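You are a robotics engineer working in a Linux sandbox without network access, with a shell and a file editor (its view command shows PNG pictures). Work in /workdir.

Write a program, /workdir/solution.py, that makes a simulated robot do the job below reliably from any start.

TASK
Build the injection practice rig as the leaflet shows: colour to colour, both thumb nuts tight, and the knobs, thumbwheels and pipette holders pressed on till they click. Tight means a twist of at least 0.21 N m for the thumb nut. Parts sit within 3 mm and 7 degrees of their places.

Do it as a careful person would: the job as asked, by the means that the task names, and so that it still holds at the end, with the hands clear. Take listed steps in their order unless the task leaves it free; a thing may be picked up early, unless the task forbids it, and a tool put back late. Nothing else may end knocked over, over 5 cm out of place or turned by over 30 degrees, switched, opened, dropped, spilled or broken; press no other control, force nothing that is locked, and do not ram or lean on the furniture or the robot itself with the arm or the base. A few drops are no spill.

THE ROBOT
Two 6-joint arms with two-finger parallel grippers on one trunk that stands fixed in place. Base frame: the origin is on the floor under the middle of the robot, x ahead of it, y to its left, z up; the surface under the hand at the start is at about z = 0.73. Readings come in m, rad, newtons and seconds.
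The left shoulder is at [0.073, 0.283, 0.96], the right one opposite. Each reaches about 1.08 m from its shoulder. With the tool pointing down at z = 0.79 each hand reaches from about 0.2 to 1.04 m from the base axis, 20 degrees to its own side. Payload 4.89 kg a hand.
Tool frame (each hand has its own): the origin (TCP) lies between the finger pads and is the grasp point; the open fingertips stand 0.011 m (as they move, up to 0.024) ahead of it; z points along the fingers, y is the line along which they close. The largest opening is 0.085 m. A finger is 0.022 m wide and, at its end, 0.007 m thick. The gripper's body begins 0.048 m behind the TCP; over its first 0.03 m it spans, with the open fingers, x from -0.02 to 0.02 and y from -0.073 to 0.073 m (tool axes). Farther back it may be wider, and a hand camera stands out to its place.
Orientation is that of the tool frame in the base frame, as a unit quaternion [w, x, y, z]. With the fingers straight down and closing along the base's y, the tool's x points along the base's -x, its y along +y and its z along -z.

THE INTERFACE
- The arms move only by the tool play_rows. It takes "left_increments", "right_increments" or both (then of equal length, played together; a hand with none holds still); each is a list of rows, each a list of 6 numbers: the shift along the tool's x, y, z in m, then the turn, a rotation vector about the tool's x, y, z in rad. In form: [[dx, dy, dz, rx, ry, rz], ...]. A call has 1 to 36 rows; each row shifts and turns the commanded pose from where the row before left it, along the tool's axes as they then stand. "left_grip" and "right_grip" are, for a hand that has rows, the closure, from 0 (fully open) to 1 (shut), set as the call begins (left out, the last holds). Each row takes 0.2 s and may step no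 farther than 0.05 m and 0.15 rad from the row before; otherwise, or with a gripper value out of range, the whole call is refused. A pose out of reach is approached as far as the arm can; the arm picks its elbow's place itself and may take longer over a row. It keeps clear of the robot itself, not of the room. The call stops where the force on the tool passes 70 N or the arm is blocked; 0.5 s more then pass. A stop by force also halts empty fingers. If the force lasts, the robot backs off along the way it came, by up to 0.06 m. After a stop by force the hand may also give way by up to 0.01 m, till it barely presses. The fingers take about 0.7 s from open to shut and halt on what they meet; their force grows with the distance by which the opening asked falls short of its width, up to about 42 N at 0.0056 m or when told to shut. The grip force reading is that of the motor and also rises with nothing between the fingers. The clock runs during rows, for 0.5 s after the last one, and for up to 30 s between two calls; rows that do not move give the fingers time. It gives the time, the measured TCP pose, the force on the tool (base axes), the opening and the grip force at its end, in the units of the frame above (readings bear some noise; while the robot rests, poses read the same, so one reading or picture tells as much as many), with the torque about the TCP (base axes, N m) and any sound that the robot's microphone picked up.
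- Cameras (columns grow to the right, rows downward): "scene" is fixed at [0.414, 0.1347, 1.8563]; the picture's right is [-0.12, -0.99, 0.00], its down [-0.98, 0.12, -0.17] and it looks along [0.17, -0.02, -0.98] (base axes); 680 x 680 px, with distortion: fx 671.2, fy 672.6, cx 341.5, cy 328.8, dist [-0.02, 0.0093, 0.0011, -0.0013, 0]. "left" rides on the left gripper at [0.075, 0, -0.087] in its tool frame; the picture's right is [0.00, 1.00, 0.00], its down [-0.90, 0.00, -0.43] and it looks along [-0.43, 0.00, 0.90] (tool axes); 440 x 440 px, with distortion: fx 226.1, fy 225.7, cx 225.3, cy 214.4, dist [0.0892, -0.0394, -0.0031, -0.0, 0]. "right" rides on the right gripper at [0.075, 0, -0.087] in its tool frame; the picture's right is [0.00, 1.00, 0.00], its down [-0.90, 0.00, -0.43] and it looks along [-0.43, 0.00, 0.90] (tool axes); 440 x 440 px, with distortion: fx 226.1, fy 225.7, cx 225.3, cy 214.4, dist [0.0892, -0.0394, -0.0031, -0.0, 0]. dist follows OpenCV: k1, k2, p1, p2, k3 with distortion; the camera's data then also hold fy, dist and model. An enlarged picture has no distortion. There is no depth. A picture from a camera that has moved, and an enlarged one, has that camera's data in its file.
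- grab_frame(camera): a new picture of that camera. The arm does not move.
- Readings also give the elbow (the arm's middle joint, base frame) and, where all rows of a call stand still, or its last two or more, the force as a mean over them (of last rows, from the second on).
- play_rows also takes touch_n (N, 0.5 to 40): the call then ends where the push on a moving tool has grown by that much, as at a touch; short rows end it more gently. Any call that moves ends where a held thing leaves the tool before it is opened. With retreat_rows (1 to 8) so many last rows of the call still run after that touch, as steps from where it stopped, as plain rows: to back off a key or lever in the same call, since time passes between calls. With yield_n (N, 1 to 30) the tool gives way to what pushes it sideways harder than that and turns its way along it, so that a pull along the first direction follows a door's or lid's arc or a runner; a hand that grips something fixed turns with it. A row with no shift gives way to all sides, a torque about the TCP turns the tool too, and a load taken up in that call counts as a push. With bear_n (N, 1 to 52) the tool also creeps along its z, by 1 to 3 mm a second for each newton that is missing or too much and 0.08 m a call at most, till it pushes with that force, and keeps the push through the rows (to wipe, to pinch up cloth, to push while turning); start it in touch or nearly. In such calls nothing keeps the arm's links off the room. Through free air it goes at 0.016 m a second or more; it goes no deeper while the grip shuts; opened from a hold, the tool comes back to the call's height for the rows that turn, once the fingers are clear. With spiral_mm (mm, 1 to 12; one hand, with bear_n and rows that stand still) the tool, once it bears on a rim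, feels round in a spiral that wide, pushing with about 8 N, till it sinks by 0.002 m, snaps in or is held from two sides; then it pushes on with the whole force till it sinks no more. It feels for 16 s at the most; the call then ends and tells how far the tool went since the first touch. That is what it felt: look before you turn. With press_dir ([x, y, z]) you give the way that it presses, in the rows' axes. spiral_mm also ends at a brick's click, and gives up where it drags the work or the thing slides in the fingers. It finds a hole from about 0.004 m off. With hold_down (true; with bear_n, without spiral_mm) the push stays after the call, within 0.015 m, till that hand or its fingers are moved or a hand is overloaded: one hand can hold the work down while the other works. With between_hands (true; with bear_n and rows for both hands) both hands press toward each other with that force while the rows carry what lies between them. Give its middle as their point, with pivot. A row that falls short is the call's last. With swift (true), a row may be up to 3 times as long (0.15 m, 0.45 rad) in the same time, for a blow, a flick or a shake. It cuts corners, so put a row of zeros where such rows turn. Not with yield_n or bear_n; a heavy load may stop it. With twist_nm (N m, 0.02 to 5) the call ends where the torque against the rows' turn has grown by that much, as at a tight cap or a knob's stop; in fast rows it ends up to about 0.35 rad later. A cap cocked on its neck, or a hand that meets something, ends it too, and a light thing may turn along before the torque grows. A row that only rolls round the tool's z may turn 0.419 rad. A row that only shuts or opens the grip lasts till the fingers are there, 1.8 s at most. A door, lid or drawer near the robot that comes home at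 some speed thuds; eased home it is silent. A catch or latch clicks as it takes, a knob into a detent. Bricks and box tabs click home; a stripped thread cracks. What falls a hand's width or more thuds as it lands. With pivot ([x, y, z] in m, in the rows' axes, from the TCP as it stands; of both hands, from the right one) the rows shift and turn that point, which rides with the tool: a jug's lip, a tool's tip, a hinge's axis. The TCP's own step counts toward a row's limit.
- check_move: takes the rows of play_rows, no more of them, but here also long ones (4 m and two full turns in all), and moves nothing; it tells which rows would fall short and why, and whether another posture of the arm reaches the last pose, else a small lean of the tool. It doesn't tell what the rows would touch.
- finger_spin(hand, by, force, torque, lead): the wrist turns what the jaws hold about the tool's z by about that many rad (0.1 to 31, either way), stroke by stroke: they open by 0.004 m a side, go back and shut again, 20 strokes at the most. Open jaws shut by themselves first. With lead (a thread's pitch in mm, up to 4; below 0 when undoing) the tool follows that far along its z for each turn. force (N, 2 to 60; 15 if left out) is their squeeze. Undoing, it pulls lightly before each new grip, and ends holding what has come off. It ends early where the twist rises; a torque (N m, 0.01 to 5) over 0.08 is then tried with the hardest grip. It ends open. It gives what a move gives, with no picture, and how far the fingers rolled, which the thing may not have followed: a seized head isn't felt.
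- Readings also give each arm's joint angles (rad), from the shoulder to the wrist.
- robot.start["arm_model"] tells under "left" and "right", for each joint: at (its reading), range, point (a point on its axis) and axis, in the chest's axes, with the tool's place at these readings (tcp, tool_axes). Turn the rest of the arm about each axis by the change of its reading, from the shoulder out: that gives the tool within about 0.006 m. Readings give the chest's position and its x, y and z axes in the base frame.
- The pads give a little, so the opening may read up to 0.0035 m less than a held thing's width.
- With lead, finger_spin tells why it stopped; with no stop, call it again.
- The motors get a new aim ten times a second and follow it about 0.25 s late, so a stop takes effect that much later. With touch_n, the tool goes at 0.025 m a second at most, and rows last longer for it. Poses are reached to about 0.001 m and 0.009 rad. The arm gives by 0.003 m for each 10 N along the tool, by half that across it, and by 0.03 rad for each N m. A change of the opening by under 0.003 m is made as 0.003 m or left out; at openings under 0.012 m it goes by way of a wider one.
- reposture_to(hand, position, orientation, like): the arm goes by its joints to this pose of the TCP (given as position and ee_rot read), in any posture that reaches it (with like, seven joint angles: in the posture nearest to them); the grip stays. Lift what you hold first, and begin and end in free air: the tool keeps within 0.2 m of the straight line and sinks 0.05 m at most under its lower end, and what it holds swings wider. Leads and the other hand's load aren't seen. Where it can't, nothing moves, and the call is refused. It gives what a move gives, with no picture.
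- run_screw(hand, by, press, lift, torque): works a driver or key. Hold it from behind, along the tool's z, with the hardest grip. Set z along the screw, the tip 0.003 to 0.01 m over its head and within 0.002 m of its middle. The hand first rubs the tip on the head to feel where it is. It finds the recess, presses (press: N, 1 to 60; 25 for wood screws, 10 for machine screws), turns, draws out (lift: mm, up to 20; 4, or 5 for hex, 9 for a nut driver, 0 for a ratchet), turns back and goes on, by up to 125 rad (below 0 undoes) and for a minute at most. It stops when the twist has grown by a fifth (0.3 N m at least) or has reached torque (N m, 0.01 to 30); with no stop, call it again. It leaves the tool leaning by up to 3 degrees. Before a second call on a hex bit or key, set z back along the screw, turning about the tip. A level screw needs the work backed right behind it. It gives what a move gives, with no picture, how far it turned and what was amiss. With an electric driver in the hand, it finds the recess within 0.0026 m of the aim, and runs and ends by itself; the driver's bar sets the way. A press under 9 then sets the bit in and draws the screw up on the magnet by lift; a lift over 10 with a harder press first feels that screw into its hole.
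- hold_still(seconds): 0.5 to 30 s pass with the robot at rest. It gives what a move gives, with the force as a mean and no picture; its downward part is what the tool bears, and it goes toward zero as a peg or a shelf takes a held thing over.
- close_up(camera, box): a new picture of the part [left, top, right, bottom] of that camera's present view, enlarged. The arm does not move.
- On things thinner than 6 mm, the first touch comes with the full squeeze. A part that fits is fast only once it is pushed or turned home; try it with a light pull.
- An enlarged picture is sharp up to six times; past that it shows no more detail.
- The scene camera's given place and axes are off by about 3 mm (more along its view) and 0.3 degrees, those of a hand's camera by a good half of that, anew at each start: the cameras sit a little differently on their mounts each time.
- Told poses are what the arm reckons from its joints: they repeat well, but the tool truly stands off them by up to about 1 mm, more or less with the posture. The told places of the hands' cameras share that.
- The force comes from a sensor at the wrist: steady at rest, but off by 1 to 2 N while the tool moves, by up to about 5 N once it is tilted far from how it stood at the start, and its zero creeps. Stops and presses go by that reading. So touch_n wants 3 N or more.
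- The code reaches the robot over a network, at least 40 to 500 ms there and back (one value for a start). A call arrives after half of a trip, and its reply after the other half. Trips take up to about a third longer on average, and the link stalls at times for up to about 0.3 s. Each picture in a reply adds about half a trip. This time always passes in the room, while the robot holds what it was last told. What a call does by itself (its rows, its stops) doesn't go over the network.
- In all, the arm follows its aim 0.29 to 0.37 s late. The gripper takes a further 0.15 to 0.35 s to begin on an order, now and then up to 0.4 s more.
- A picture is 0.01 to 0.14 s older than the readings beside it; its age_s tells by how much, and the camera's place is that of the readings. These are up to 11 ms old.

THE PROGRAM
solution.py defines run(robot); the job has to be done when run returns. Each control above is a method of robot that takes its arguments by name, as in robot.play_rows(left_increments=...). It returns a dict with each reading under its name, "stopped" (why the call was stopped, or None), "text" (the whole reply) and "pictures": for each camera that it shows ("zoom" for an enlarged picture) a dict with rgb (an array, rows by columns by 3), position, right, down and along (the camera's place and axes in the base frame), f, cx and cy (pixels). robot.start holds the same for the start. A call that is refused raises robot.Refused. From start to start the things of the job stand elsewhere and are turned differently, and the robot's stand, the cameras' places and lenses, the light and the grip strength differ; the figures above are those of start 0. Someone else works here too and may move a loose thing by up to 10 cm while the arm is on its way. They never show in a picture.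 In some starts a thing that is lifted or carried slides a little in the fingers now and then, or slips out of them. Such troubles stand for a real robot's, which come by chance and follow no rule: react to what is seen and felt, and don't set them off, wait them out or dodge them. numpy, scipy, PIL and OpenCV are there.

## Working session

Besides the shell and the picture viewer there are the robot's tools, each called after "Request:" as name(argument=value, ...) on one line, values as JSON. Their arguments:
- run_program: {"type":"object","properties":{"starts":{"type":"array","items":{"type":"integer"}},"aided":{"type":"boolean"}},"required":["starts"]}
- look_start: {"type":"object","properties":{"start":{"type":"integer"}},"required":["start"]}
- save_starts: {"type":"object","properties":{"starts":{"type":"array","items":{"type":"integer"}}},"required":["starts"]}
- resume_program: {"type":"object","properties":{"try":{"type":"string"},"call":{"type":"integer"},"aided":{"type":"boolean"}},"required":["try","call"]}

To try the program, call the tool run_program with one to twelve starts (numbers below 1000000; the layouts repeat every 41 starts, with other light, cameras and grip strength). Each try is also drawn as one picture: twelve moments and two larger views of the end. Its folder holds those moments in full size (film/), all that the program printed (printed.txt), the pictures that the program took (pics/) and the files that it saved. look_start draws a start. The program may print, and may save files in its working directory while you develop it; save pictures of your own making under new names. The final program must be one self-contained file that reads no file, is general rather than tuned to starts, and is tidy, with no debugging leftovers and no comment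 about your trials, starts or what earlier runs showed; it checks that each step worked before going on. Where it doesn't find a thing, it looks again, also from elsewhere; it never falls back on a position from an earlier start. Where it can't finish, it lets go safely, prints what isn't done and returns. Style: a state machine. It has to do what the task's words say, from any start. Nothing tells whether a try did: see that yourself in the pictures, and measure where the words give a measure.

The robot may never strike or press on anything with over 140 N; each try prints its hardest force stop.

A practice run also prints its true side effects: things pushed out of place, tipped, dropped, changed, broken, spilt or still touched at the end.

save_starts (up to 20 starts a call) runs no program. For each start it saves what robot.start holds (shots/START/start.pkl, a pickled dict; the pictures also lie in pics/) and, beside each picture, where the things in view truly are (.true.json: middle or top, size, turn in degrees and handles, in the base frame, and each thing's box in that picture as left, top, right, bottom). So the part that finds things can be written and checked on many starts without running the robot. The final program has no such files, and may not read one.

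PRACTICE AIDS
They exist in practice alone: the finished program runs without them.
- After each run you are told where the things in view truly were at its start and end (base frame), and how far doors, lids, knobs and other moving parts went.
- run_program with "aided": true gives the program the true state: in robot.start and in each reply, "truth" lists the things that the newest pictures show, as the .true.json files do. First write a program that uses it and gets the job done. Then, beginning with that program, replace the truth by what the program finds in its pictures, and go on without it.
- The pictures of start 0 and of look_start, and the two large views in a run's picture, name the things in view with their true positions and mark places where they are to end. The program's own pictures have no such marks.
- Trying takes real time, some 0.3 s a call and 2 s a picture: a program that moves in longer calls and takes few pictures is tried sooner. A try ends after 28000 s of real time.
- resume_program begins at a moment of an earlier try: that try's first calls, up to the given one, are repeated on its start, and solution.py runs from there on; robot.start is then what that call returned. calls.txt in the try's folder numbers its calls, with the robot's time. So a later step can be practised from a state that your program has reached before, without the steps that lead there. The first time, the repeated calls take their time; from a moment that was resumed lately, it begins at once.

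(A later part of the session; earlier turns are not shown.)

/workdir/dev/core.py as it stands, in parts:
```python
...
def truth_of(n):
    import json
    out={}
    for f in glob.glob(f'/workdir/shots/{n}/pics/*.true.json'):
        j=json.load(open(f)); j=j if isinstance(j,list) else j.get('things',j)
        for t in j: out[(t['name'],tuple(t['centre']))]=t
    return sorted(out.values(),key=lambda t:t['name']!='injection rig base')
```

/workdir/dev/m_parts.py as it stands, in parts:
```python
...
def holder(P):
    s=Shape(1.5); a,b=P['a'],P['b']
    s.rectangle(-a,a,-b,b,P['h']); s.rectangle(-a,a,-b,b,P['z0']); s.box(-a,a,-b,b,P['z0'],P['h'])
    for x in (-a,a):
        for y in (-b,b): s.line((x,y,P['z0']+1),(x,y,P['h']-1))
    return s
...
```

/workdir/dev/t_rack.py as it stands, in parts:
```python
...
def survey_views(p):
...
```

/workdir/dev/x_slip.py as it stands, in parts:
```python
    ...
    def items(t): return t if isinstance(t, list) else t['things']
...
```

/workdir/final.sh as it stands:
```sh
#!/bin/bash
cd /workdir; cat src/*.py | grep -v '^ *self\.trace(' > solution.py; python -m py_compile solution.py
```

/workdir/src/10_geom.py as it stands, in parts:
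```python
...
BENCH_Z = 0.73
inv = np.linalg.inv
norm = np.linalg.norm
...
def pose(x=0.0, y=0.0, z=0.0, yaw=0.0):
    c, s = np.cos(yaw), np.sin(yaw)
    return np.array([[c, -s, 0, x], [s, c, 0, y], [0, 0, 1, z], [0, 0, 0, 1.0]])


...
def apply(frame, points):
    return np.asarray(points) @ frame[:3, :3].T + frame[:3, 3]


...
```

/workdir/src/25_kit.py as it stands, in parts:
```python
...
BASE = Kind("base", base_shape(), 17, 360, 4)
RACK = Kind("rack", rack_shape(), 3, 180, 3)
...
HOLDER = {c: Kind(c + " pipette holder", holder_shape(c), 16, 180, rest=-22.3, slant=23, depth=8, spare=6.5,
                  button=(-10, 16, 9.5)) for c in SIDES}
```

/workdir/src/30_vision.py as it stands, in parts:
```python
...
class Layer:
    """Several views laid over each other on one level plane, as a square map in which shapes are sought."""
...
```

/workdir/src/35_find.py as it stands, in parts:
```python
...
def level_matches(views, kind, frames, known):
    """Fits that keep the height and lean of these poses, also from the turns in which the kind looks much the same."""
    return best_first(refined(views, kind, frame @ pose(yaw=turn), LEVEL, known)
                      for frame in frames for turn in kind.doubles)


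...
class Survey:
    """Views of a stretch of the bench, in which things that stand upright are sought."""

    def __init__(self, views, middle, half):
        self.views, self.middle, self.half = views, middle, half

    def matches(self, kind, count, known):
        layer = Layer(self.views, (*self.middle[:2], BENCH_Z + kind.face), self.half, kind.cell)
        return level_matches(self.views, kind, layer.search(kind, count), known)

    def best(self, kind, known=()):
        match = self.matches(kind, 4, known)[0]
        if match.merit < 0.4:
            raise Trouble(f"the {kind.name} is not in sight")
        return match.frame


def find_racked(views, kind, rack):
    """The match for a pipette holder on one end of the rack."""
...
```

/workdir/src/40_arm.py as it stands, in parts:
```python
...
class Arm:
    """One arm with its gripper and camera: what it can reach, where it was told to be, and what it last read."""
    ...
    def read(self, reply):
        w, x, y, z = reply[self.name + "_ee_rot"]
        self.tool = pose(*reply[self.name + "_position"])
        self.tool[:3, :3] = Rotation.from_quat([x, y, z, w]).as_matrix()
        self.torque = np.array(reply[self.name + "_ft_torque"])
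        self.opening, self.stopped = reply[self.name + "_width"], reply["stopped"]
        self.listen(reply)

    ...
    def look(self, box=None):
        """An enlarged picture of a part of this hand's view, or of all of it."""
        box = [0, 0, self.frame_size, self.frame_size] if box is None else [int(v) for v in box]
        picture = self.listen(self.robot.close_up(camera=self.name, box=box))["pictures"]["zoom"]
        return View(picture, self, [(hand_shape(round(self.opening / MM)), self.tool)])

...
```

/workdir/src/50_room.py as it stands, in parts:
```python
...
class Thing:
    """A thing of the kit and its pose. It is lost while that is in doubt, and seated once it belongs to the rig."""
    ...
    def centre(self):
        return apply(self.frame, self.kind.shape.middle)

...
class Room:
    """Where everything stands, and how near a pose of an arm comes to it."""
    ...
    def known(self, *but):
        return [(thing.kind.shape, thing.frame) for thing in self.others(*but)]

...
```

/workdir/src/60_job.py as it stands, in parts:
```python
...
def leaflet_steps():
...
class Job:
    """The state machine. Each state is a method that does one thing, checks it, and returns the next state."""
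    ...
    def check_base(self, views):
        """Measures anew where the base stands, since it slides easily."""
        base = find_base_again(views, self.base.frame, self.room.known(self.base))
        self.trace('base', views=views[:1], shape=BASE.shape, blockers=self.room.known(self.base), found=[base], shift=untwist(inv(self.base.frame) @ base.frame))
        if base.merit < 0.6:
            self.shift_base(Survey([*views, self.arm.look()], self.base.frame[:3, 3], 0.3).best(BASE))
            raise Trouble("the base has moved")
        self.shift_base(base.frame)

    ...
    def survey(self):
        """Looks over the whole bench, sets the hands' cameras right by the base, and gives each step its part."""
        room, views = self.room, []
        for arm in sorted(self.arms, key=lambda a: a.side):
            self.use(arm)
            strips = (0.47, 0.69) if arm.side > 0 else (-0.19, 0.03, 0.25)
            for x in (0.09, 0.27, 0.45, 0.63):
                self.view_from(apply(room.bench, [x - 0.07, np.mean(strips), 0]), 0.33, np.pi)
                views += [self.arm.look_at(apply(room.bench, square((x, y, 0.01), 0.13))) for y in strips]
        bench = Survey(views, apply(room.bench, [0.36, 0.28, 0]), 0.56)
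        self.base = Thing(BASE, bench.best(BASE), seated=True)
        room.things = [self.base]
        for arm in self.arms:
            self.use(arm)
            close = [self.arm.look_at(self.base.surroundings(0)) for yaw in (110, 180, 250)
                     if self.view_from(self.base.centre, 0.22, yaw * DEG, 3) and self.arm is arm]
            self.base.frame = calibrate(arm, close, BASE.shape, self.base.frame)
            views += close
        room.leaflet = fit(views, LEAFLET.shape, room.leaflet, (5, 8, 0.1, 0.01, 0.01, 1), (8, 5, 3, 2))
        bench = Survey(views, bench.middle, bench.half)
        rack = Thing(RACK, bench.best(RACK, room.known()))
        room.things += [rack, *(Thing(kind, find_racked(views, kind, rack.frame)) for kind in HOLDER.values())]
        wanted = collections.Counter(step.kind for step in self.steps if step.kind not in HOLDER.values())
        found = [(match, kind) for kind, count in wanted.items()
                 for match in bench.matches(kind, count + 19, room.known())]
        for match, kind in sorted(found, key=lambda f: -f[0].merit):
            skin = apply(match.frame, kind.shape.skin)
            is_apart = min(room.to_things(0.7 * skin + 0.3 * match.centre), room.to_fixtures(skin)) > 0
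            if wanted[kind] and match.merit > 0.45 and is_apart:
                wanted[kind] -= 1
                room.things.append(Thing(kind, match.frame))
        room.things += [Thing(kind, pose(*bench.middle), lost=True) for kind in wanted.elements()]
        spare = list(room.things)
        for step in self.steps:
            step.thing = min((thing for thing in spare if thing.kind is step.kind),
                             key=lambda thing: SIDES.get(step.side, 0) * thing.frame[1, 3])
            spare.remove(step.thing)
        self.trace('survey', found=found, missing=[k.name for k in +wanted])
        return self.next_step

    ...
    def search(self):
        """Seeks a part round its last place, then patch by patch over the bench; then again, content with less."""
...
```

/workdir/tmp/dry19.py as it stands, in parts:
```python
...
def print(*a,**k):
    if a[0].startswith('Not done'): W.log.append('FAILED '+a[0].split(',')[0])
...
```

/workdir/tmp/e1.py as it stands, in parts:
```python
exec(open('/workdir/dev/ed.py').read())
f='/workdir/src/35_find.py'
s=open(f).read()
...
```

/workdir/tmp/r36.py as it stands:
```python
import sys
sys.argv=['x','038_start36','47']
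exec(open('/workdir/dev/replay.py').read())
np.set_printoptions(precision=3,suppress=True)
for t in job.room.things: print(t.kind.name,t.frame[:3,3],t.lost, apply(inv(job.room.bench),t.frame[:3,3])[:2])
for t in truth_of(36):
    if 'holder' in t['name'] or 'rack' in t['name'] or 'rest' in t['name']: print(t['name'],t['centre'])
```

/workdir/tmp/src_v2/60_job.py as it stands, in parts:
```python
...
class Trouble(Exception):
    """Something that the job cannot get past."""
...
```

```bash
cd /workdir && cat dev/ed.py; cat > tmp/e2.py <<'EOF'
exec(open('/workdir/dev/ed.py').read())
def rep(f,a,b):
    s=open(f).read(); assert s.count(a)==1,(f,a,s.count(a)); open(f,'w').write(s.replace(a,b))
f='/workdir/src/35_find.py'
rep(f,'''    def __init__(self, views, middle, half):
        self.views, self.middle, self.half = views, middle, half

    def matches(self, kind, count, known):
        layer = Layer(self.views, (*self.middle[:2], BENCH_Z + kind.face), self.half, kind.cell)
        return level_matches(self.views, kind, layer.search(kind, count), known)

    def best(self, kind, known=()):
        match = self.matches(kind, 4, known)[0]
        if match.merit < 0.4:
            raise Trouble(f"the {kind.name} is not in sight")
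        return match.frame
''','''    def __init__(self, views, bench, middle, half):
        self.views, self.bench, self.middle, self.half = views, bench, middle, half

    def is_on_bench(self, frame):
        x, y, _ = apply(inv(self.bench), frame[:3, 3])
        return 0 < x < 0.8 and y < 0.8

    def matches(self, kind, count, known):
        layer = Layer(self.views, (*self.middle[:2], BENCH_Z + kind.face), self.half, kind.cell)
        frames = list(filter(self.is_on_bench, layer.search(kind, 400)))
        return level_matches(self.views, kind, frames[:count], known)

    def base(self):
        for match in self.matches(BASE, 6, ()):
            if match.merit > 0.4:
                return match.frame
        raise Trouble("the base is not in sight")

    def rack(self, known):
        """Matches for the rack and its holders. Other long edges look much like the rack, but carry no holder."""
        for rack in self.matches(RACK, 24, known):
            holders = {kind: find_racked(self.views, kind, rack.frame) for kind in HOLDER.values()}
            if max(match.merit for match in holders.values()) > 0.58:
                return {RACK: rack, **holders}
        raise Trouble("the rack is not in sight")
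''')
f='/workdir/src/60_job.py'
rep(f,'''Survey([*views, self.arm.look()], self.base.frame[:3, 3], 0.3).best(BASE))''','''Survey([*views, self.arm.look()], self.room.bench, self.base.centre, 0.3).base())''')
rep(f,'''        bench = Survey(views, apply(room.bench, [0.36, 0.28, 0]), 0.56)
        self.base = Thing(BASE, bench.best(BASE), seated=True)''','''        survey = Survey(views, room.bench, apply(room.bench, [0.36, 0.28, 0]), 0.56)
        self.base = Thing(BASE, survey.base(), seated=True)''')
rep(f,'''        bench = Survey(views, bench.middle, bench.half)
        rack = Thing(RACK, bench.best(RACK, room.known()))
        room.things += [rack, *(Thing(kind, find_racked(views, kind, rack.frame)) for kind in HOLDER.values())]
''','''        survey = Survey(views, room.bench, survey.middle, survey.half)
        room.things += [Thing(kind, match.frame) for kind, match in survey.rack(room.known()).items()]
''')
rep(f,'for match in bench.matches(kind','for match in survey.matches(kind')
rep(f,'pose(*bench.middle)','pose(*survey.middle)')
EOF
python tmp/e2.py; grep -n "bench\.\(best\|middle\|half\)" src/*.py; python tmp/r36.py | head -5
cat > dev/t_surv2.py <<'EOF'
"""t_surv2.py RUN...: the whole survey state on recorded pictures"""
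__name__='x'
exec(open('/workdir/dev/t_rack.py').read())
for p in sys.argv[1:]:
    t=time.time(); views,bench,base,leaf=survey_views(p)
    R,L=views[1].arm,views[2].arm; R.correction=np.eye(4); L.correction=np.eye(4)
    job=Job.__new__(Job); job.arms=[R,L]; job.arm=R; job.steps=leaflet_steps(); job.room=Room(bench,leaf); job.held=None
    rest=iter(views[3:]); Arm.look_at=lambda s,pts: next(rest)
    Job.view_from=lambda *a,**k: True; Job.travel=lambda *a,**k: None
    got={}; Job.trace=lambda s,*a,**k: got.update(k)
    job.survey(); th=job.room.things
    taken=[m.merit for m,k in got['found'] if any(m.frame is x.frame for x in th)]
    n=int(p.split('start')[1])%41; err=''
    if os.path.isdir(f'/workdir/shots/{n}') and n==int(p.split('start')[1]):
        err=max(min(norm(x.centre[:2]-np.array(q['centre'][:2])) for x in th) for q in truth_of(n) if any(w in q['name'] for w in ('drive','arm','nut','barrel','wheel','dish','insert','riser')))
    print(p[9:],f'{time.time()-t:.0f}s rack',apply(inv(bench),th[1].frame[:3,3])[:2],'holders',round(norm(th[2].frame[:3,3]-th[3].frame[:3,3]),3),'min',round(min(taken),2),got['missing'],err and round(err,4),flush=True)
EOF
(python dev/t_surv2.py $(cd runs; ls -d 038* 034* | head -19) > tmp/ra.txt 2>&1 &  python dev/t_surv2.py 038_start38 $(cd runs; ls -d 035* 036*) > tmp/rb.txt 2>&1; wait); cat tmp/ra.txt tmp/rb.txt
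```

```text
def sub(f,a,b):
    f='/workdir/'+f; s=open(f).read(); assert a in s,(f,a); open(f,'w').write(s.replace(a,b))
def between(f,a,b,new):
    f='/workdir/'+f; s=open(f).read(); i=s.index(a); j=s.index(b,i+1) if b else len(s); open(f,'w').write(s[:i]+new+s[j:])
base [0.621 0.234 0.73 ] False [0.239 0.458]
rack [0.865 0.193 0.73 ] False [0.483 0.411]
teal pipette holder [0.852 0.286 0.788] False [0.471 0.504]
red pipette holder [0.877 0.097 0.788] False [0.492 0.315]
riser [ 0.685 -0.19   0.73 ] False [0.294 0.032]
Still running in the background as job /tmp/bash_jobs.1000/152aae6a6325 (pid 1351).
```

```bash
cd /workdir && cat tmp/ra.txt tmp/rb.txt; grep -v "close_up\|play_rows$" runs/038_start37/calls.txt | head
```

```text
11 34s rack [0.48 0.34] holders 0.19 min 0.65 [] 0.0011
18 37s rack [0.46 0.39] holders 0.19 min 0.66 [] 0.0015
22 37s rack [0.45 0.4 ] holders 0.19 min 0.74 [] 0.0013
23 32s rack [0.49 0.39] holders 0.19 min 0.72 [] 0.0012
24 37s rack [0.48 0.32] holders 0.19 min 0.76 [] 0.0023
5 31s rack [0.5  0.37] holders 0.19 min 0.68 [] 0.0013
7 35s rack [0.47 0.34] holders 0.19 min 0.78 [] 0.0012
9 35s rack [0.48 0.37] holders 0.19 min 0.78 [] 0.0018
26 36s rack [0.42 0.39] holders 0.189 min 0.71 [] 
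27 35s rack [0.45 0.37] holders 0.19 min 0.73 [] 
28 34s rack [0.49 0.32] holders 0.19 min 0.65 [] 
30 33s rack [0.47 0.39] holders 0.19 min 0.75 [] 
31 36s rack [0.46 0.34] holders 0.19 min 0.73 [] 
32 35s rack [0.46 0.35] holders 0.19 min 0.73 [] 
33 35s rack [0.46 0.37] holders 0.19 min 0.74 [] 
34 35s rack [0.49 0.37] holders 0.19 min 0.72 [] 
35 33s rack [0.46 0.38] holders 0.19 min 0.7 [] 
36 36s rack [0.48 0.41] holders 0.19 min 0.76 [] 0.0008
37 39s rack [0.45 0.35] holders 0.19 min 0.69 [] 
38 35s rack [0.45 0.38] holders 0.19 min 0.69 [] 
41 36s rack [0.49 0.38] holders 0.189 min 0.74 [] 
42 35s rack [0.47 0.38] holders 0.19 min 0.77 [] 
43 34s rack [0.47 0.35] holders 0.19 min 0.79 [] 
44 33s rack [0.49 0.43] holders 0.191 min 0.77 [] 
45 31s rack [0.46 0.34] holders 0.19 min 0.71 [] 
47 34s rack [0.46 0.38] holders 0.19 min 0.63 [] 
49 33s rack [0.46 0.35] holders 0.19 min 0.73 [] 
51 38s rack [0.44 0.38] holders 0.19 min 0.64 [] 
53 37s rack [0.44 0.36] holders 0.19 min 0.72 [] 
54 34s rack [0.45 0.35] holders 0.19 min 0.75 [] 
55 36s rack [0.49 0.32] holders 0.19 min 0.7 [] 
56 33s rack [0.47 0.4 ] holders 0.19 min 0.69 [] 
57 34s rack [0.47 0.36] holders 0.19 min 0.75 [] 
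58 34s rack [0.49 0.39] holders 0.19 min 0.67 [] 
60 34s rack [0.45 0.41] holders 0.19 min 0.72 [] 
61 35s rack [0.48 0.38] holders 0.19 min 0.67 [] 
62 36s rack [0.47 0.36] holders 0.19 min 0.7 [] 
66 43s rack [0.47 0.28] holders 0.189 min 0.76 [] 
```

```bash
cd /workdir && ./final.sh && python -c "import ast;ast.parse(open('solution.py').read())" && awk 'length>120' solution.py | wc -l; grep -c "trace" solution.py; cp solution.py tmp/final_v3.py; python -m pyflakes solution.py 2>&1 | head
```

```text
0
0
python3.13: No module named pyflakes
```

Request:
run_program(starts=[39,40,77,78,111,131,215,340,509,1042,2071,5005])

```text
start 39: the program crashed; ended at 1321 s after 510 calls; force stops 0; side effects: none; picture: runs/041_start39/film.png
truly, at the start (base frame, m): injection rig base middle [0.749, 0.079, 0.776], turned -96.0 degrees; riser block middle [0.804, 0.447, 0.737], turned 48.0 degrees; teal coarse drive middle [0.621, 0.249, 0.745], turned -72.0 degrees; fine drive middle [0.591, 0.065, 0.739], turned -122.0 degrees; gold holder arm middle [0.58, 0.161, 0.74], turned -139.0 degrees; teal injector barrel middle [0.885, 0.45, 0.757], turned 159.0 degrees; riser block middle [0.87, -0.041, 0.737], turned -21.0 degrees; red coarse drive middle [0.589, -0.223, 0.745], turned 163.0 degrees; fine drive middle [0.879, -0.239, 0.739], turned -82.0 degrees; gold holder arm middle [0.595, -0.108, 0.74], turned -14.0 degrees; red injector barrel middle [0.594, -0.336, 0.757], turned 52.0 degrees; round stage insert middle [0.84, 0.33, 0.737], turned 43.0 degrees; practice dish middle [0.751, -0.178, 0.736], turned -65.0 degrees; thumb nut middle [0.698, 0.388, 0.738], turned -19.0 degrees; blue drive knob middle [0.759, 0.289, 0.739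], turned -140.0 degrees; black injector thumbwheel middle [0.95, 0.319, 0.738], turned 7.0 degrees
truly, at the end (base frame, m): injection rig base middle [0.748, 0.079, 0.776], turned -96.0 degrees; riser block middle [0.791, 0.206, 0.753], turned -96.0 degrees; teal coarse drive middle [0.775, 0.209, 0.775], turned -95.0 degrees; fine drive middle [0.791, 0.206, 0.791], turned -96.0 degrees; gold holder arm middle [0.79, 0.195, 0.81], turned -96.0 degrees; teal injector barrel middle [0.714, 0.153, 0.773], turned 79.0 degrees; riser block middle [0.765, -0.053, 0.753], turned 84.0 degrees; red coarse drive middle [0.748, -0.052, 0.775], turned -96.0 degrees; fine drive middle [0.766, -0.053, 0.791], turned 84.0 degrees; gold holder arm middle [0.766, -0.042, 0.81], turned 84.0 degrees; red injector barrel middle [0.7, 0.014, 0.773], turned 132.0 degrees; round stage insert middle [0.778, 0.076, 0.756], turned -91.0 degrees; practice dish middle [0.778, 0.076, 0.765], turned -82.0 degrees; thumb nut middle [0.793, 0.216, 0.82], turned -40.0 degrees; blue drive knob middle [0.757, 0.219, 0.791], turned -38.0 degrees; black injector thumbwheel middle [0.714, 0.153, 0.8], turned -165.0 degrees
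fine drive on the red side: the part slipped out
thumb nut on the teal side: tight at 0.32 N m
thumb nut on the red side: tight at 0.39 N m
The rig is built.
Traceback (most recent call last):
  File "solution.py", line 2146, in run
    Job(robot).run()
    ~~~~~~~~~~~~~~^^
  File "solution.py", line 1637, in run
    if self.arm.clicked:
       ^^^^^^^^^^^^^^^^
AttributeError: 'NoneType' object has no attribute 'clicked'

start 40: the program crashed; ended at 1004 s after 458 calls; force stops 0; side effects: none; picture: runs/041_start40/film.png
truly, at the start (base frame, m): injection rig base middle [0.685, 0.102, 0.776], turned -95.0 degrees; riser block middle [0.844, 0.253, 0.737], turned 1.0 degrees; teal coarse drive middle [0.69, 0.345, 0.745], turned -106.0 degrees; fine drive middle [0.802, 0.446, 0.739], turned 111.0 degrees; gold holder arm middle [0.494, 0.332, 0.74], turned -144.0 degrees; teal injector barrel middle [0.722, 0.467, 0.757], turned -28.0 degrees; riser block middle [0.564, -0.122, 0.737], turned 2.0 degrees; red coarse drive middle [0.67, -0.125, 0.745], turned 2.0 degrees; fine drive middle [0.826, -0.096, 0.739], turned 132.0 degrees; gold holder arm middle [0.512, 0.218, 0.74], turned 117.0 degrees; red injector barrel middle [0.59, -0.233, 0.757], turned 66.0 degrees; round stage insert middle [0.896, 0.398, 0.737], turned -143.0 degrees; practice dish middle [0.892, -0.253, 0.736], turned -124.0 degrees; thumb nut middle [0.833, 0.318, 0.738], turned 82.0 degrees; blue drive knob middle [0.467, 0.476, 0.739], turned -67.0 degrees; black injector thumbwheel middle [0.569, 0.349, 0.738], turned 176.0 degrees
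truly, at the end (base frame, m): injection rig base middle [0.684, 0.102, 0.776], turned -95.0 degrees; riser block middle [0.725, 0.229, 0.753], turned -95.0 degrees; teal coarse drive middle [0.709, 0.232, 0.775], turned -95.0 degrees; fine drive middle [0.725, 0.229, 0.791], turned -95.0 degrees; gold holder arm middle [0.725, 0.218, 0.81], turned -95.0 degrees; teal injector barrel middle [0.648, 0.175, 0.773], turned 77.0 degrees; red coarse drive middle [0.686, -0.03, 0.775], turned -95.0 degrees; fine drive middle [0.703, -0.03, 0.791], turned 85.0 degrees; gold holder arm middle [0.704, -0.019, 0.81], turned 84.0 degrees; red injector barrel middle [0.637, 0.036, 0.773], turned 180.0 degrees; round stage insert middle [0.714, 0.1, 0.756], turned -60.0 degrees; practice dish middle [0.714, 0.1, 0.765], turned -102.0 degrees; thumb nut middle [0.726, 0.239, 0.82], turned 178.0 degrees; blue drive knob middle [0.691, 0.242, 0.791], turned -171.0 degrees; black injector thumbwheel middle [0.648, 0.175, 0.8], turned -90.0 degrees; teal pipette holder middle [0.719, 0.156, 0.809], turned -95.0 degrees
thumb nut on the teal side: tight at 0.27 N m
thumb nut on the red side: tight at 0.29 N m
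The rig is built.
Traceback (most recent call last):
  File "solution.py", line 2146, in run
    Job(robot).run()
    ~~~~~~~~~~~~~~^^
  File "solution.py", line 1637, in run
    if self.arm.clicked:
       ^^^^^^^^^^^^^^^^
AttributeError: 'NoneType' object has no attribute 'clicked'

start 77: the program crashed; ended at 1105 s after 472 calls; force stops 0; side effects: none; picture: runs/041_start77/film.png
truly, at the start (base frame, m): injection rig base middle [0.621, 0.234, 0.776], turned -6.0 degrees; riser block middle [0.779, 0.532, 0.737], turned 101.0 degrees; teal coarse drive middle [0.986, 0.462, 0.745], turned -33.0 degrees; fine drive middle [0.711, 0.084, 0.739], turned -166.0 degrees; gold holder arm middle [0.556, 0.38, 0.74], turned -33.0 degrees; teal injector barrel middle [0.842, 0.431, 0.757], turned 130.0 degrees; riser block middle [0.685, -0.189, 0.737], turned 148.0 degrees; red coarse drive middle [0.788, -0.061, 0.745], turned 36.0 degrees; fine drive middle [0.549, -0.136, 0.739], turned -11.0 degrees; gold holder arm middle [0.869, -0.187, 0.74], turned -145.0 degrees; red injector barrel middle [0.564, 0.105, 0.757], turned -118.0 degrees; round stage insert middle [0.696, 0.461, 0.737], turned -141.0 degrees; practice dish middle [0.887, -0.031, 0.736], turned 77.0 degrees; thumb nut middle [0.488, 0.462, 0.738], turned -94.0 degrees; blue drive knob middle [0.879, 0.493, 0.739], turned 73.0 degrees; black injector thumbwheel middle [0.71, 0.369, 0.738], turned 38.0 degrees
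truly, at the end (base frame, m): injection rig base middle [0.62, 0.234, 0.776], turned -5.0 degrees; riser block middle [0.494, 0.276, 0.753], turned -6.0 degrees; teal coarse drive middle [0.491, 0.259, 0.775], turned -6.0 degrees; fine drive middle [0.494, 0.276, 0.791], turned -5.0 degrees; gold holder arm middle [0.504, 0.275, 0.81], turned -6.0 degrees; teal injector barrel middle [0.547, 0.199, 0.773], turned -180.0 degrees; red coarse drive middle [0.752, 0.235, 0.775], turned -5.0 degrees; fine drive middle [0.753, 0.252, 0.791], turned 174.0 degrees; gold holder arm middle [0.742, 0.253, 0.81], turned 175.0 degrees; red injector barrel middle [0.687, 0.186, 0.773], turned 166.0 degrees; round stage insert middle [0.623, 0.264, 0.756], turned -73.0 degrees; practice dish middle [0.623, 0.264, 0.765], turned 93.0 degrees; thumb nut middle [0.484, 0.277, 0.82], turned 67.0 degrees; blue drive knob middle [0.48, 0.241, 0.791], turned 84.0 degrees; black injector thumbwheel middle [0.547, 0.199, 0.8], turned 145.0 degrees; teal pipette holder middle [0.567, 0.269, 0.809], turned -6.0 degrees
thumb nut on the teal side: tight at 0.29 N m
thumb nut on the red side: tight at 0.29 N m
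The rig is built.
Traceback (most recent call last):
  File "solution.py", line 2146, in run
    Job(robot).run()
    ~~~~~~~~~~~~~~^^
  File "solution.py", line 1637, in run
    if self.arm.clicked:
       ^^^^^^^^^^^^^^^^
AttributeError: 'NoneType' object has no attribute 'clicked'

start 78: the program crashed; ended at 1043 s after 489 calls; force stops 0; side effects: none; picture: runs/041_start78/film.png
truly, at the start (base frame, m): injection rig base middle [0.742, 0.186, 0.776], turned -88.0 degrees; riser block middle [0.63, 0.412, 0.737], turned 0.0 degrees; teal coarse drive middle [0.892, 0.491, 0.745], turned 176.0 degrees; fine drive middle [0.716, 0.423, 0.739], turned 34.0 degrees; gold holder arm middle [0.603, 0.269, 0.74], turned 78.0 degrees; teal injector barrel middle [0.826, 0.578, 0.757], turned 140.0 degrees; riser block middle [0.617, -0.077, 0.737], turned 149.0 degrees; red coarse drive middle [0.742, -0.1, 0.745], turned -144.0 degrees; fine drive middle [0.543, -0.053, 0.739], turned 164.0 degrees; gold holder arm middle [0.558, 0.135, 0.74], turned 111.0 degrees; red injector barrel middle [0.859, -0.003, 0.757], turned 5.0 degrees; round stage insert middle [0.969, 0.589, 0.737], turned -137.0 degrees; practice dish middle [0.89, -0.118, 0.736], turned -10.0 degrees; thumb nut middle [0.848, 0.412, 0.738], turned 106.0 degrees; blue drive knob middle [0.775, 0.584, 0.739], turned -150.0 degrees; black injector thumbwheel middle [0.826, 0.524, 0.738], turned -79.0 degrees
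truly, at the end (base frame, m): injection rig base middle [0.742, 0.186, 0.776], turned -88.0 degrees; riser block middle [0.767, 0.317, 0.753], turned -88.0 degrees; teal coarse drive middle [0.75, 0.317, 0.775], turned -88.0 degrees; fine drive middle [0.767, 0.317, 0.791], turned -88.0 degrees; gold holder arm middle [0.767, 0.305, 0.81], turned -88.0 degrees; teal injector barrel middle [0.698, 0.254, 0.773], turned -138.0 degrees; red coarse drive middle [0.76, 0.055, 0.775], turned -87.0 degrees; fine drive middle [0.777, 0.057, 0.791], turned 93.0 degrees; gold holder arm middle [0.776, 0.068, 0.81], turned 93.0 degrees; red injector barrel middle [0.703, 0.114, 0.773], turned -76.0 degrees; round stage insert middle [0.771, 0.186, 0.756], turned 0.0 degrees; practice dish middle [0.771, 0.185, 0.765], turned 4.0 degrees; thumb nut middle [0.767, 0.327, 0.82], turned 152.0 degrees; blue drive knob middle [0.731, 0.325, 0.791], turned 137.0 degrees; black injector thumbwheel middle [0.698, 0.254, 0.8], turned 13.0 degrees; teal pipette holder middle [0.77, 0.243, 0.809], turned -88.0 degrees
riser on the teal side: the part slipped out
thumb nut on the teal side: tight at 0.30 N m
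thumb nut on the red side: tight at 0.33 N m
The rig is built.
Traceback (most recent call last):
  File "solution.py", line 2146, in run
    Job(robot).run()
    ~~~~~~~~~~~~~~^^
  File "solution.py", line 1637, in run
    if self.arm.clicked:
       ^^^^^^^^^^^^^^^^
AttributeError: 'NoneType' object has no attribute 'clicked'

start 111: the program crashed; ended at 1276 s after 508 calls; force stops 0; side effects: none; picture: runs/041_start111/film.png
truly, at the start (base frame, m): injection rig base middle [0.574, 0.143, 0.776], turned 148.0 degrees; riser block middle [0.769, 0.45, 0.737], turned -23.0 degrees; teal coarse drive middle [0.676, 0.473, 0.745], turned -51.0 degrees; fine drive middle [1.019, 0.453, 0.739], turned -139.0 degrees; gold holder arm middle [0.488, 0.347, 0.74], turned -62.0 degrees; teal injector barrel middle [0.595, 0.364, 0.757], turned 115.0 degrees; riser block middle [0.702, -0.175, 0.737], turned 80.0 degrees; red coarse drive middle [0.537, -0.066, 0.745], turned -86.0 degrees; fine drive middle [0.703, -0.061, 0.739], turned 104.0 degrees; gold holder arm middle [0.548, -0.148, 0.74], turned -117.0 degrees; red injector barrel middle [0.838, -0.03, 0.757], turned 18.0 degrees; round stage insert middle [0.752, 0.379, 0.737], turned -87.0 degrees; practice dish middle [0.858, -0.17, 0.736], turned -35.0 degrees; thumb nut middle [0.911, 0.457, 0.738], turned 106.0 degrees; blue drive knob middle [0.823, 0.391, 0.739], turned 121.0 degrees; black injector thumbwheel middle [0.496, 0.432, 0.738], turned -79.0 degrees
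truly, at the end (base frame, m): injection rig base middle [0.576, 0.141, 0.776], turned 149.0 degrees; riser block middle [0.672, 0.047, 0.753], turned 148.0 degrees; teal coarse drive middle [0.681, 0.061, 0.775], turned 148.0 degrees; fine drive middle [0.671, 0.048, 0.791], turned 148.0 degrees; gold holder arm middle [0.662, 0.053, 0.81], turned 149.0 degrees; teal injector barrel middle [0.658, 0.14, 0.773], turned -58.0 degrees; riser block middle [0.449, 0.183, 0.753], turned -32.0 degrees; red coarse drive middle [0.458, 0.198, 0.775], turned 148.0 degrees; fine drive middle [0.45, 0.183, 0.791], turned -31.0 degrees; gold holder arm middle [0.459, 0.177, 0.81], turned -32.0 degrees; red injector barrel middle [0.539, 0.213, 0.773], turned -81.0 degrees; round stage insert middle [0.56, 0.115, 0.756], turned -120.0 degrees; practice dish middle [0.56, 0.116, 0.765], turned 37.0 degrees; thumb nut middle [0.68, 0.042, 0.82], turned 106.0 degrees; blue drive knob middle [0.699, 0.072, 0.791], turned 133.0 degrees; black injector thumbwheel middle [0.658, 0.14, 0.8], turned -90.0 degrees
thumb nut on the teal side: tight at 0.32 N m
thumb nut on the red side: tight at 0.36 N m
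The rig is built.
Traceback (most recent call last):
  File "solution.py", line 2146, in run
    Job(robot).run()
    ~~~~~~~~~~~~~~^^
  File "solution.py", line 1637, in run
    if self.arm.clicked:
       ^^^^^^^^^^^^^^^^
AttributeError: 'NoneType' object has no attribute 'clicked'

start 131: the program crashed; ended at 1013 s after 481 calls; force stops 0; side effects: none; picture: runs/041_start131/film.png
truly, at the start (base frame, m): injection rig base middle [0.634, 0.219, 0.776], turned -89.0 degrees; riser block middle [0.487, 0.505, 0.737], turned 86.0 degrees; teal coarse drive middle [0.708, 0.553, 0.745], turned 161.0 degrees; fine drive middle [0.394, 0.47, 0.739], turned 44.0 degrees; gold holder arm middle [0.648, 0.444, 0.74], turned 26.0 degrees; teal injector barrel middle [0.583, 0.434, 0.757], turned -102.0 degrees; riser block middle [0.709, 0.014, 0.737], turned -111.0 degrees; red coarse drive middle [0.45, 0.23, 0.745], turned -163.0 degrees; fine drive middle [0.682, -0.057, 0.739], turned -23.0 degrees; gold holder arm middle [0.757, -0.102, 0.74], turned -96.0 degrees; red injector barrel middle [0.503, -0.026, 0.757], turned -97.0 degrees; round stage insert middle [0.749, 0.416, 0.737], turned -90.0 degrees; practice dish middle [0.823, -0.08, 0.736], turned -91.0 degrees; thumb nut middle [0.814, 0.593, 0.738], turned 56.0 degrees; blue drive knob middle [0.806, 0.521, 0.739], turned 35.0 degrees; black injector thumbwheel middle [0.632, 0.568, 0.738], turned -180.0 degrees
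truly, at the end (base frame, m): injection rig base middle [0.633, 0.219, 0.776], turned -89.0 degrees; riser block middle [0.66, 0.35, 0.753], turned -89.0 degrees; teal coarse drive middle [0.643, 0.35, 0.775], turned -88.0 degrees; fine drive middle [0.659, 0.35, 0.791], turned -89.0 degrees; gold holder arm middle [0.66, 0.339, 0.81], turned -89.0 degrees; teal injector barrel middle [0.59, 0.288, 0.773], turned -98.0 degrees; riser block middle [0.666, 0.09, 0.753], turned 91.0 degrees; red coarse drive middle [0.65, 0.088, 0.775], turned -88.0 degrees; fine drive middle [0.667, 0.09, 0.791], turned 92.0 degrees; gold holder arm middle [0.666, 0.101, 0.81], turned 92.0 degrees; red injector barrel middle [0.593, 0.148, 0.773], turned -88.0 degrees; round stage insert middle [0.663, 0.22, 0.756], turned 51.0 degrees; practice dish middle [0.664, 0.219, 0.765], turned -84.0 degrees; thumb nut middle [0.66, 0.36, 0.82], turned -140.0 degrees; blue drive knob middle [0.624, 0.358, 0.791], turned 137.0 degrees; black injector thumbwheel middle [0.59, 0.288, 0.8], turned 92.0 degrees
red coarse drive on the red side: the part slipped out
thumb nut on the teal side: tight at 0.33 N m
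thumb nut on the red side: tight at 0.39 N m
The rig is built.
Traceback (most recent call last):
  File "solution.py", line 2146, in run
    Job(robot).run()
    ~~~~~~~~~~~~~~^^
  File "solution.py", line 1637, in run
    if self.arm.clicked:
       ^^^^^^^^^^^^^^^^
AttributeError: 'NoneType' object has no attribute 'clicked'

start 215: the program crashed; ended at 1018 s after 452 calls; force stops 0; side effects: none; picture: runs/041_start215/film.png
truly, at the start (base frame, m): injection rig base middle [0.709, 0.146, 0.776], turned -96.0 degrees; riser block middle [0.601, 0.246, 0.737], turned -104.0 degrees; teal coarse drive middle [0.56, 0.362, 0.745], turned -105.0 degrees; fine drive middle [0.688, 0.396, 0.739], turned 14.0 degrees; gold holder arm middle [0.52, 0.192, 0.74], turned -166.0 degrees; teal injector barrel middle [0.954, 0.448, 0.757], turned -110.0 degrees; riser block middle [0.606, -0.16, 0.737], turned -42.0 degrees; red coarse drive middle [0.563, -0.065, 0.745], turned -76.0 degrees; fine drive middle [0.66, -0.085, 0.739], turned 169.0 degrees; gold holder arm middle [0.899, -0.255, 0.74], turned -49.0 degrees; red injector barrel middle [0.944, -0.167, 0.757], turned -92.0 degrees; round stage insert middle [0.877, 0.318, 0.737], turned -81.0 degrees; practice dish middle [0.598, 0.158, 0.736], turned -175.0 degrees; thumb nut middle [0.779, 0.401, 0.738], turned -36.0 degrees; blue drive knob middle [0.669, 0.517, 0.739], turned 116.0 degrees; black injector thumbwheel middle [0.801, 0.338, 0.738], turned 79.0 degrees
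truly, at the end (base frame, m): injection rig base middle [0.709, 0.147, 0.776], turned -97.0 degrees; riser block middle [0.754, 0.273, 0.753], turned -96.0 degrees; teal coarse drive middle [0.737, 0.275, 0.775], turned -97.0 degrees; fine drive middle [0.754, 0.273, 0.791], turned -97.0 degrees; gold holder arm middle [0.753, 0.262, 0.81], turned -94.0 degrees; teal injector barrel middle [0.675, 0.221, 0.773], turned -36.0 degrees; red coarse drive middle [0.707, 0.015, 0.775], turned -98.0 degrees; fine drive middle [0.724, 0.014, 0.791], turned 84.0 degrees; gold holder arm middle [0.725, 0.025, 0.81], turned 84.0 degrees; red injector barrel middle [0.66, 0.082, 0.773], turned 55.0 degrees; round stage insert middle [0.739, 0.143, 0.756], turned -92.0 degrees; practice dish middle [0.739, 0.143, 0.765], turned -44.0 degrees; thumb nut middle [0.755, 0.282, 0.82], turned -126.0 degrees; blue drive knob middle [0.72, 0.286, 0.791], turned 23.0 degrees; black injector thumbwheel middle [0.675, 0.221, 0.8], turned -164.0 degrees; teal pipette holder middle [0.749, 0.199, 0.809], turned -94.0 degrees
riser on the red side: the part slipped out
thumb nut on the teal side: tight at 0.29 N m
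thumb nut on the red side: tight at 0.29 N m
The rig is built.
Traceback (most recent call last):
  File "solution.py", line 2146, in run
    Job(robot).run()
    ~~~~~~~~~~~~~~^^
  File "solution.py", line 1637, in run
    if self.arm.clicked:
       ^^^^^^^^^^^^^^^^
AttributeError: 'NoneType' object has no attribute 'clicked'

start 340: the program crashed; ended at 133 s after 74 calls; force stops 0; side effects: none; picture: runs/041_start340/film.png
truly, at the start (base frame, m): injection rig base middle [0.766, 0.056, 0.776], turned -97.0 degrees; riser block middle [0.95, 0.288, 0.737], turned 79.0 degrees; teal coarse drive middle [0.911, 0.214, 0.745], turned 4.0 degrees; fine drive middle [0.549, 0.25, 0.739], turned 39.0 degrees; gold holder arm middle [0.644, 0.425, 0.74], turned 152.0 degrees; teal injector barrel middle [0.613, 0.085, 0.757], turned -81.0 degrees; riser block middle [0.596, -0.089, 0.737], turned -41.0 degrees; red coarse drive middle [0.993, -0.267, 0.745], turned -63.0 degrees; fine drive middle [0.688, -0.244, 0.739], turned -61.0 degrees; gold holder arm middle [0.505, -0.115, 0.74], turned 74.0 degrees; red injector barrel middle [0.646, 0.007, 0.757], turned 103.0 degrees; round stage insert middle [1.08, 0.294, 0.737], turned -80.0 degrees; practice dish middle [0.883, -0.152, 0.736], turned -84.0 degrees; thumb nut middle [0.69, 0.325, 0.738], turned 74.0 degrees; blue drive knob middle [0.806, 0.292, 0.739], turned 23.0 degrees; black injector thumbwheel middle [0.75, 0.284, 0.738], turned 76.0 degrees
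truly, at the end (base frame, m): injection rig base middle [0.766, 0.056, 0.776], turned -97.0 degrees; riser block middle [0.95, 0.288, 0.737], turned 79.0 degrees; teal coarse drive middle [0.911, 0.214, 0.745], turned 4.0 degrees; fine drive middle [0.549, 0.25, 0.739], turned 39.0 degrees; gold holder arm middle [0.644, 0.425, 0.74], turned 152.0 degrees; teal injector barrel middle [0.613, 0.085, 0.757], turned -81.0 degrees; riser block middle [0.596, -0.089, 0.737], turned -41.0 degrees; red coarse drive middle [0.993, -0.267, 0.745], turned -63.0 degrees; fine drive middle [0.688, -0.244, 0.739], turned -61.0 degrees; gold holder arm middle [0.505, -0.115, 0.74], turned 74.0 degrees; red injector barrel middle [0.646, 0.007, 0.757], turned 103.0 degrees; round stage insert middle [1.155, 0.289, 0.737], turned -81.0 degrees; practice dish middle [0.883, -0.152, 0.736], turned -84.0 degrees; thumb nut middle [0.69, 0.325, 0.738], turned 74.0 degrees; blue drive knob middle [0.806, 0.292, 0.739], turned 23.0 degrees; black injector thumbwheel middle [0.75, 0.284, 0.738], turned 76.0 degrees
Not done: stage insert, dish, riser on the teal side, riser on the red side, teal coarse drive on the teal side, red coarse drive on the red side, fine drive on the teal side, fine drive on the red side, gold arm on the teal side, gold arm on the red side, thumb nut on the teal side, thumb nut on the red side, knob on the teal side, knob on the red side, teal pipette holder on the teal side, red pipette holder on the red side, teal barrel on the teal side, red barrel on the red side, thumbwheel on the teal side, thumbwheel on the red side
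Traceback (most recent call last):
  File "solution.py", line 2146, in run
    Job(robot).run()
    ~~~~~~~~~~~~~~^^
  File "solution.py", line 1637, in run
    if self.arm.clicked:
       ^^^^^^^^^^^^^^^^
AttributeError: 'NoneType' object has no attribute 'clicked'

start 509: the program crashed; ended at 1018 s after 444 calls; force stops 0; side effects: none; picture: runs/041_start509/film.png
truly, at the start (base frame, m): injection rig base middle [0.632, 0.133, 0.776], turned -91.0 degrees; riser block middle [0.659, 0.347, 0.737], turned -50.0 degrees; teal coarse drive middle [0.379, 0.235, 0.745], turned -1.0 degrees; fine drive middle [0.545, 0.427, 0.739], turned -55.0 degrees; gold holder arm middle [0.636, 0.425, 0.74], turned -17.0 degrees; teal injector barrel middle [0.468, 0.147, 0.757], turned 127.0 degrees; riser block middle [0.718, -0.161, 0.737], turned -154.0 degrees; red coarse drive middle [0.433, -0.073, 0.745], turned 41.0 degrees; fine drive middle [0.573, -0.093, 0.739], turned -23.0 degrees; gold holder arm middle [0.492, -0.202, 0.74], turned -13.0 degrees; red injector barrel middle [0.578, -0.195, 0.757], turned -172.0 degrees; round stage insert middle [0.765, 0.278, 0.737], turned -92.0 degrees; practice dish middle [0.782, -0.098, 0.736], turned -52.0 degrees; thumb nut middle [0.905, 0.313, 0.738], turned -151.0 degrees; blue drive knob middle [0.618, 0.487, 0.739], turned -153.0 degrees; black injector thumbwheel middle [0.785, 0.379, 0.738], turned 21.0 degrees
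truly, at the end (base frame, m): injection rig base middle [0.633, 0.132, 0.776], turned -91.0 degrees; riser block middle [0.665, 0.262, 0.753], turned -92.0 degrees; teal coarse drive middle [0.648, 0.263, 0.775], turned -91.0 degrees; fine drive middle [0.666, 0.262, 0.791], turned -91.0 degrees; gold holder arm middle [0.665, 0.251, 0.81], turned -92.0 degrees; teal injector barrel middle [0.593, 0.204, 0.773], turned 54.0 degrees; red coarse drive middle [0.643, 0.001, 0.775], turned -91.0 degrees; fine drive middle [0.66, 0.002, 0.791], turned 89.0 degrees; gold holder arm middle [0.66, 0.013, 0.81], turned 89.0 degrees; red injector barrel middle [0.589, 0.064, 0.773], turned -165.0 degrees; round stage insert middle [0.663, 0.132, 0.756], turned -87.0 degrees; practice dish middle [0.663, 0.132, 0.765], turned -98.0 degrees; thumb nut middle [0.666, 0.272, 0.82], turned -74.0 degrees; blue drive knob middle [0.629, 0.273, 0.791], turned 25.0 degrees; black injector thumbwheel middle [0.593, 0.204, 0.8], turned -32.0 degrees; teal pipette holder middle [0.663, 0.188, 0.809], turned -91.0 degrees
thumb nut on the teal side: tight at 0.31 N m
thumb nut on the red side: tight at 0.39 N m
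The rig is built.
Traceback (most recent call last):
  File "solution.py", line 2146, in run
    Job(robot).run()
    ~~~~~~~~~~~~~~^^
  File "solution.py", line 1637, in run
    if self.arm.clicked:
       ^^^^^^^^^^^^^^^^
AttributeError: 'NoneType' object has no attribute 'clicked'

start 1042: the program crashed; ended at 1150 s after 517 calls; force stops 0; side effects: none; picture: runs/041_start1042/film.png
truly, at the start (base frame, m): injection rig base middle [0.632, 0.133, 0.776], turned -91.0 degrees; riser block middle [0.659, 0.347, 0.737], turned -50.0 degrees; teal coarse drive middle [0.379, 0.235, 0.745], turned -1.0 degrees; fine drive middle [0.545, 0.427, 0.739], turned -55.0 degrees; gold holder arm middle [0.636, 0.425, 0.74], turned -17.0 degrees; teal injector barrel middle [0.468, 0.147, 0.757], turned 127.0 degrees; riser block middle [0.718, -0.161, 0.737], turned -154.0 degrees; red coarse drive middle [0.433, -0.073, 0.745], turned 41.0 degrees; fine drive middle [0.573, -0.093, 0.739], turned -23.0 degrees; gold holder arm middle [0.492, -0.202, 0.74], turned -13.0 degrees; red injector barrel middle [0.578, -0.195, 0.757], turned -172.0 degrees; round stage insert middle [0.765, 0.278, 0.737], turned -92.0 degrees; practice dish middle [0.782, -0.098, 0.736], turned -52.0 degrees; thumb nut middle [0.905, 0.313, 0.738], turned -151.0 degrees; blue drive knob middle [0.618, 0.487, 0.739], turned -153.0 degrees; black injector thumbwheel middle [0.785, 0.379, 0.738], turned 21.0 degrees
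truly, at the end (base frame, m): injection rig base middle [0.632, 0.133, 0.776], turned -91.0 degrees; riser block middle [0.664, 0.263, 0.753], turned -91.0 degrees; teal coarse drive middle [0.647, 0.265, 0.775], turned -91.0 degrees; fine drive middle [0.664, 0.263, 0.791], turned -91.0 degrees; gold holder arm middle [0.664, 0.251, 0.81], turned -91.0 degrees; teal injector barrel middle [0.592, 0.204, 0.773], turned 34.0 degrees; red coarse drive middle [0.643, 0.002, 0.775], turned -91.0 degrees; fine drive middle [0.661, 0.003, 0.791], turned 90.0 degrees; gold holder arm middle [0.661, 0.014, 0.81], turned 89.0 degrees; red injector barrel middle [0.589, 0.064, 0.773], turned -149.0 degrees; round stage insert middle [0.662, 0.133, 0.756], turned 3.0 degrees; practice dish middle [0.662, 0.133, 0.765], turned -14.0 degrees; thumb nut middle [0.664, 0.273, 0.82], turned -59.0 degrees; blue drive knob middle [0.629, 0.274, 0.791], turned 24.0 degrees; black injector thumbwheel middle [0.592, 0.204, 0.8], turned 119.0 degrees; teal pipette holder middle [0.662, 0.189, 0.809], turned -91.0 degrees
riser on the red side: the part slipped out
thumb nut on the teal side: tight at 0.36 N m
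thumb nut on the red side: tight at 0.29 N m
The rig is built.
Traceback (most recent call last):
  File "solution.py", line 2146, in run
    Job(robot).run()
    ~~~~~~~~~~~~~~^^
  File "solution.py", line 1637, in run
    if self.arm.clicked:
       ^^^^^^^^^^^^^^^^
AttributeError: 'NoneType' object has no attribute 'clicked'

start 2071: the program crashed; ended at 920 s after 451 calls; force stops 0; side effects: none; picture: runs/041_start2071/film.png
truly, at the start (base frame, m): injection rig base middle [0.551, 0.158, 0.776], turned -179.0 degrees; riser block middle [0.593, 0.462, 0.737], turned 170.0 degrees; teal coarse drive middle [0.685, 0.415, 0.745], turned -53.0 degrees; fine drive middle [0.505, 0.412, 0.739], turned 137.0 degrees; gold holder arm middle [0.515, 0.295, 0.74], turned 126.0 degrees; teal injector barrel middle [0.678, 0.276, 0.757], turned -96.0 degrees; riser block middle [0.509, 0.019, 0.737], turned 13.0 degrees; red coarse drive middle [0.521, -0.286, 0.745], turned 39.0 degrees; fine drive middle [0.737, 0.025, 0.739], turned -3.0 degrees; gold holder arm middle [0.651, -0.125, 0.74], turned -158.0 degrees; red injector barrel middle [0.571, -0.182, 0.757], turned -82.0 degrees; round stage insert middle [0.809, 0.319, 0.737], turned -31.0 degrees; practice dish middle [0.651, 0.033, 0.736], turned -20.0 degrees; thumb nut middle [0.769, 0.453, 0.738], turned -83.0 degrees; blue drive knob middle [0.976, 0.452, 0.739], turned -176.0 degrees; black injector thumbwheel middle [0.594, 0.314, 0.738], turned -84.0 degrees
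truly, at the end (base frame, m): injection rig base middle [0.551, 0.159, 0.776], turned -179.0 degrees; riser block middle [0.681, 0.132, 0.753], turned -178.0 degrees; teal coarse drive middle [0.682, 0.149, 0.775], turned -179.0 degrees; fine drive middle [0.682, 0.131, 0.791], turned -179.0 degrees; gold holder arm middle [0.671, 0.131, 0.81], turned -179.0 degrees; teal injector barrel middle [0.62, 0.202, 0.773], turned -89.0 degrees; riser block middle [0.422, 0.126, 0.753], turned 2.0 degrees; red coarse drive middle [0.42, 0.142, 0.775], turned -179.0 degrees; fine drive middle [0.422, 0.126, 0.791], turned 1.0 degrees; gold holder arm middle [0.433, 0.126, 0.81], turned 2.0 degrees; red injector barrel middle [0.48, 0.199, 0.773], turned 92.0 degrees; round stage insert middle [0.552, 0.128, 0.756], turned 173.0 degrees; practice dish middle [0.552, 0.128, 0.765], turned 13.0 degrees; thumb nut middle [0.691, 0.132, 0.82], turned 68.0 degrees; blue drive knob middle [0.691, 0.168, 0.791], turned -162.0 degrees; black injector thumbwheel middle [0.62, 0.202, 0.8], turned -22.0 degrees
thumb nut on the teal side: tight at 0.29 N m
thumb nut on the red side: tight at 0.32 N m
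The rig is built.
Traceback (most recent call last):
  File "solution.py", line 2146, in run
    Job(robot).run()
    ~~~~~~~~~~~~~~^^
  File "solution.py", line 1637, in run
    if self.arm.clicked:
       ^^^^^^^^^^^^^^^^
AttributeError: 'NoneType' object has no attribute 'clicked'

start 5005: the program crashed; ended at 1219 s after 474 calls; force stops 0; side effects: none; picture: runs/041_start5005/film.png
truly, at the start (base frame, m): injection rig base middle [0.748, 0.143, 0.776], turned -91.0 degrees; riser block middle [0.724, 0.38, 0.737], turned -168.0 degrees; teal coarse drive middle [1.055, 0.401, 0.745], turned 66.0 degrees; fine drive middle [0.823, 0.362, 0.739], turned 69.0 degrees; gold holder arm middle [0.582, 0.305, 0.74], turned -52.0 degrees; teal injector barrel middle [0.859, 0.443, 0.757], turned 53.0 degrees; riser block middle [0.622, 0.104, 0.737], turned -102.0 degrees; red coarse drive middle [0.686, -0.088, 0.745], turned -12.0 degrees; fine drive middle [0.879, -0.159, 0.739], turned -85.0 degrees; gold holder arm middle [0.72, -0.197, 0.74], turned -85.0 degrees; red injector barrel middle [0.759, -0.05, 0.757], turned 74.0 degrees; round stage insert middle [0.763, 0.488, 0.737], turned -30.0 degrees; practice dish middle [0.807, -0.112, 0.736], turned -58.0 degrees; thumb nut middle [0.608, 0.173, 0.738], turned -174.0 degrees; blue drive knob middle [0.671, 0.523, 0.739], turned -157.0 degrees; black injector thumbwheel middle [0.842, 0.516, 0.738], turned 167.0 degrees
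truly, at the end (base frame, m): injection rig base middle [0.747, 0.143, 0.776], turned -91.0 degrees; riser block middle [0.781, 0.272, 0.753], turned -91.0 degrees; teal coarse drive middle [0.764, 0.274, 0.775], turned -92.0 degrees; fine drive middle [0.781, 0.272, 0.791], turned -93.0 degrees; gold holder arm middle [0.78, 0.261, 0.81], turned -92.0 degrees; teal injector barrel middle [0.708, 0.214, 0.773], turned -3.0 degrees; riser block middle [0.775, 0.012, 0.753], turned 89.0 degrees; red coarse drive middle [0.758, 0.011, 0.775], turned -92.0 degrees; fine drive middle [0.774, 0.012, 0.791], turned 88.0 degrees; gold holder arm middle [0.775, 0.024, 0.81], turned 89.0 degrees; red injector barrel middle [0.704, 0.074, 0.773], turned -10.0 degrees; round stage insert middle [0.777, 0.142, 0.756], turned -117.0 degrees; practice dish middle [0.778, 0.142, 0.765], turned -109.0 degrees; thumb nut middle [0.781, 0.282, 0.82], turned 114.0 degrees; blue drive knob middle [0.745, 0.283, 0.791], turned 113.0 degrees; black injector thumbwheel middle [0.708, 0.214, 0.8], turned -21.0 degrees
thumb nut on the teal side: tight at 0.38 N m
thumb nut on the red side: tight at 0.29 N m
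The rig is built.
Traceback (most recent call last):
  File "solution.py", line 2146, in run
    Job(robot).run()
    ~~~~~~~~~~~~~~^^
  File "solution.py", line 1637, in run
    if self.arm.clicked:
       ^^^^^^^^^^^^^^^^
AttributeError: 'NoneType' object has no attribute 'clicked'
```

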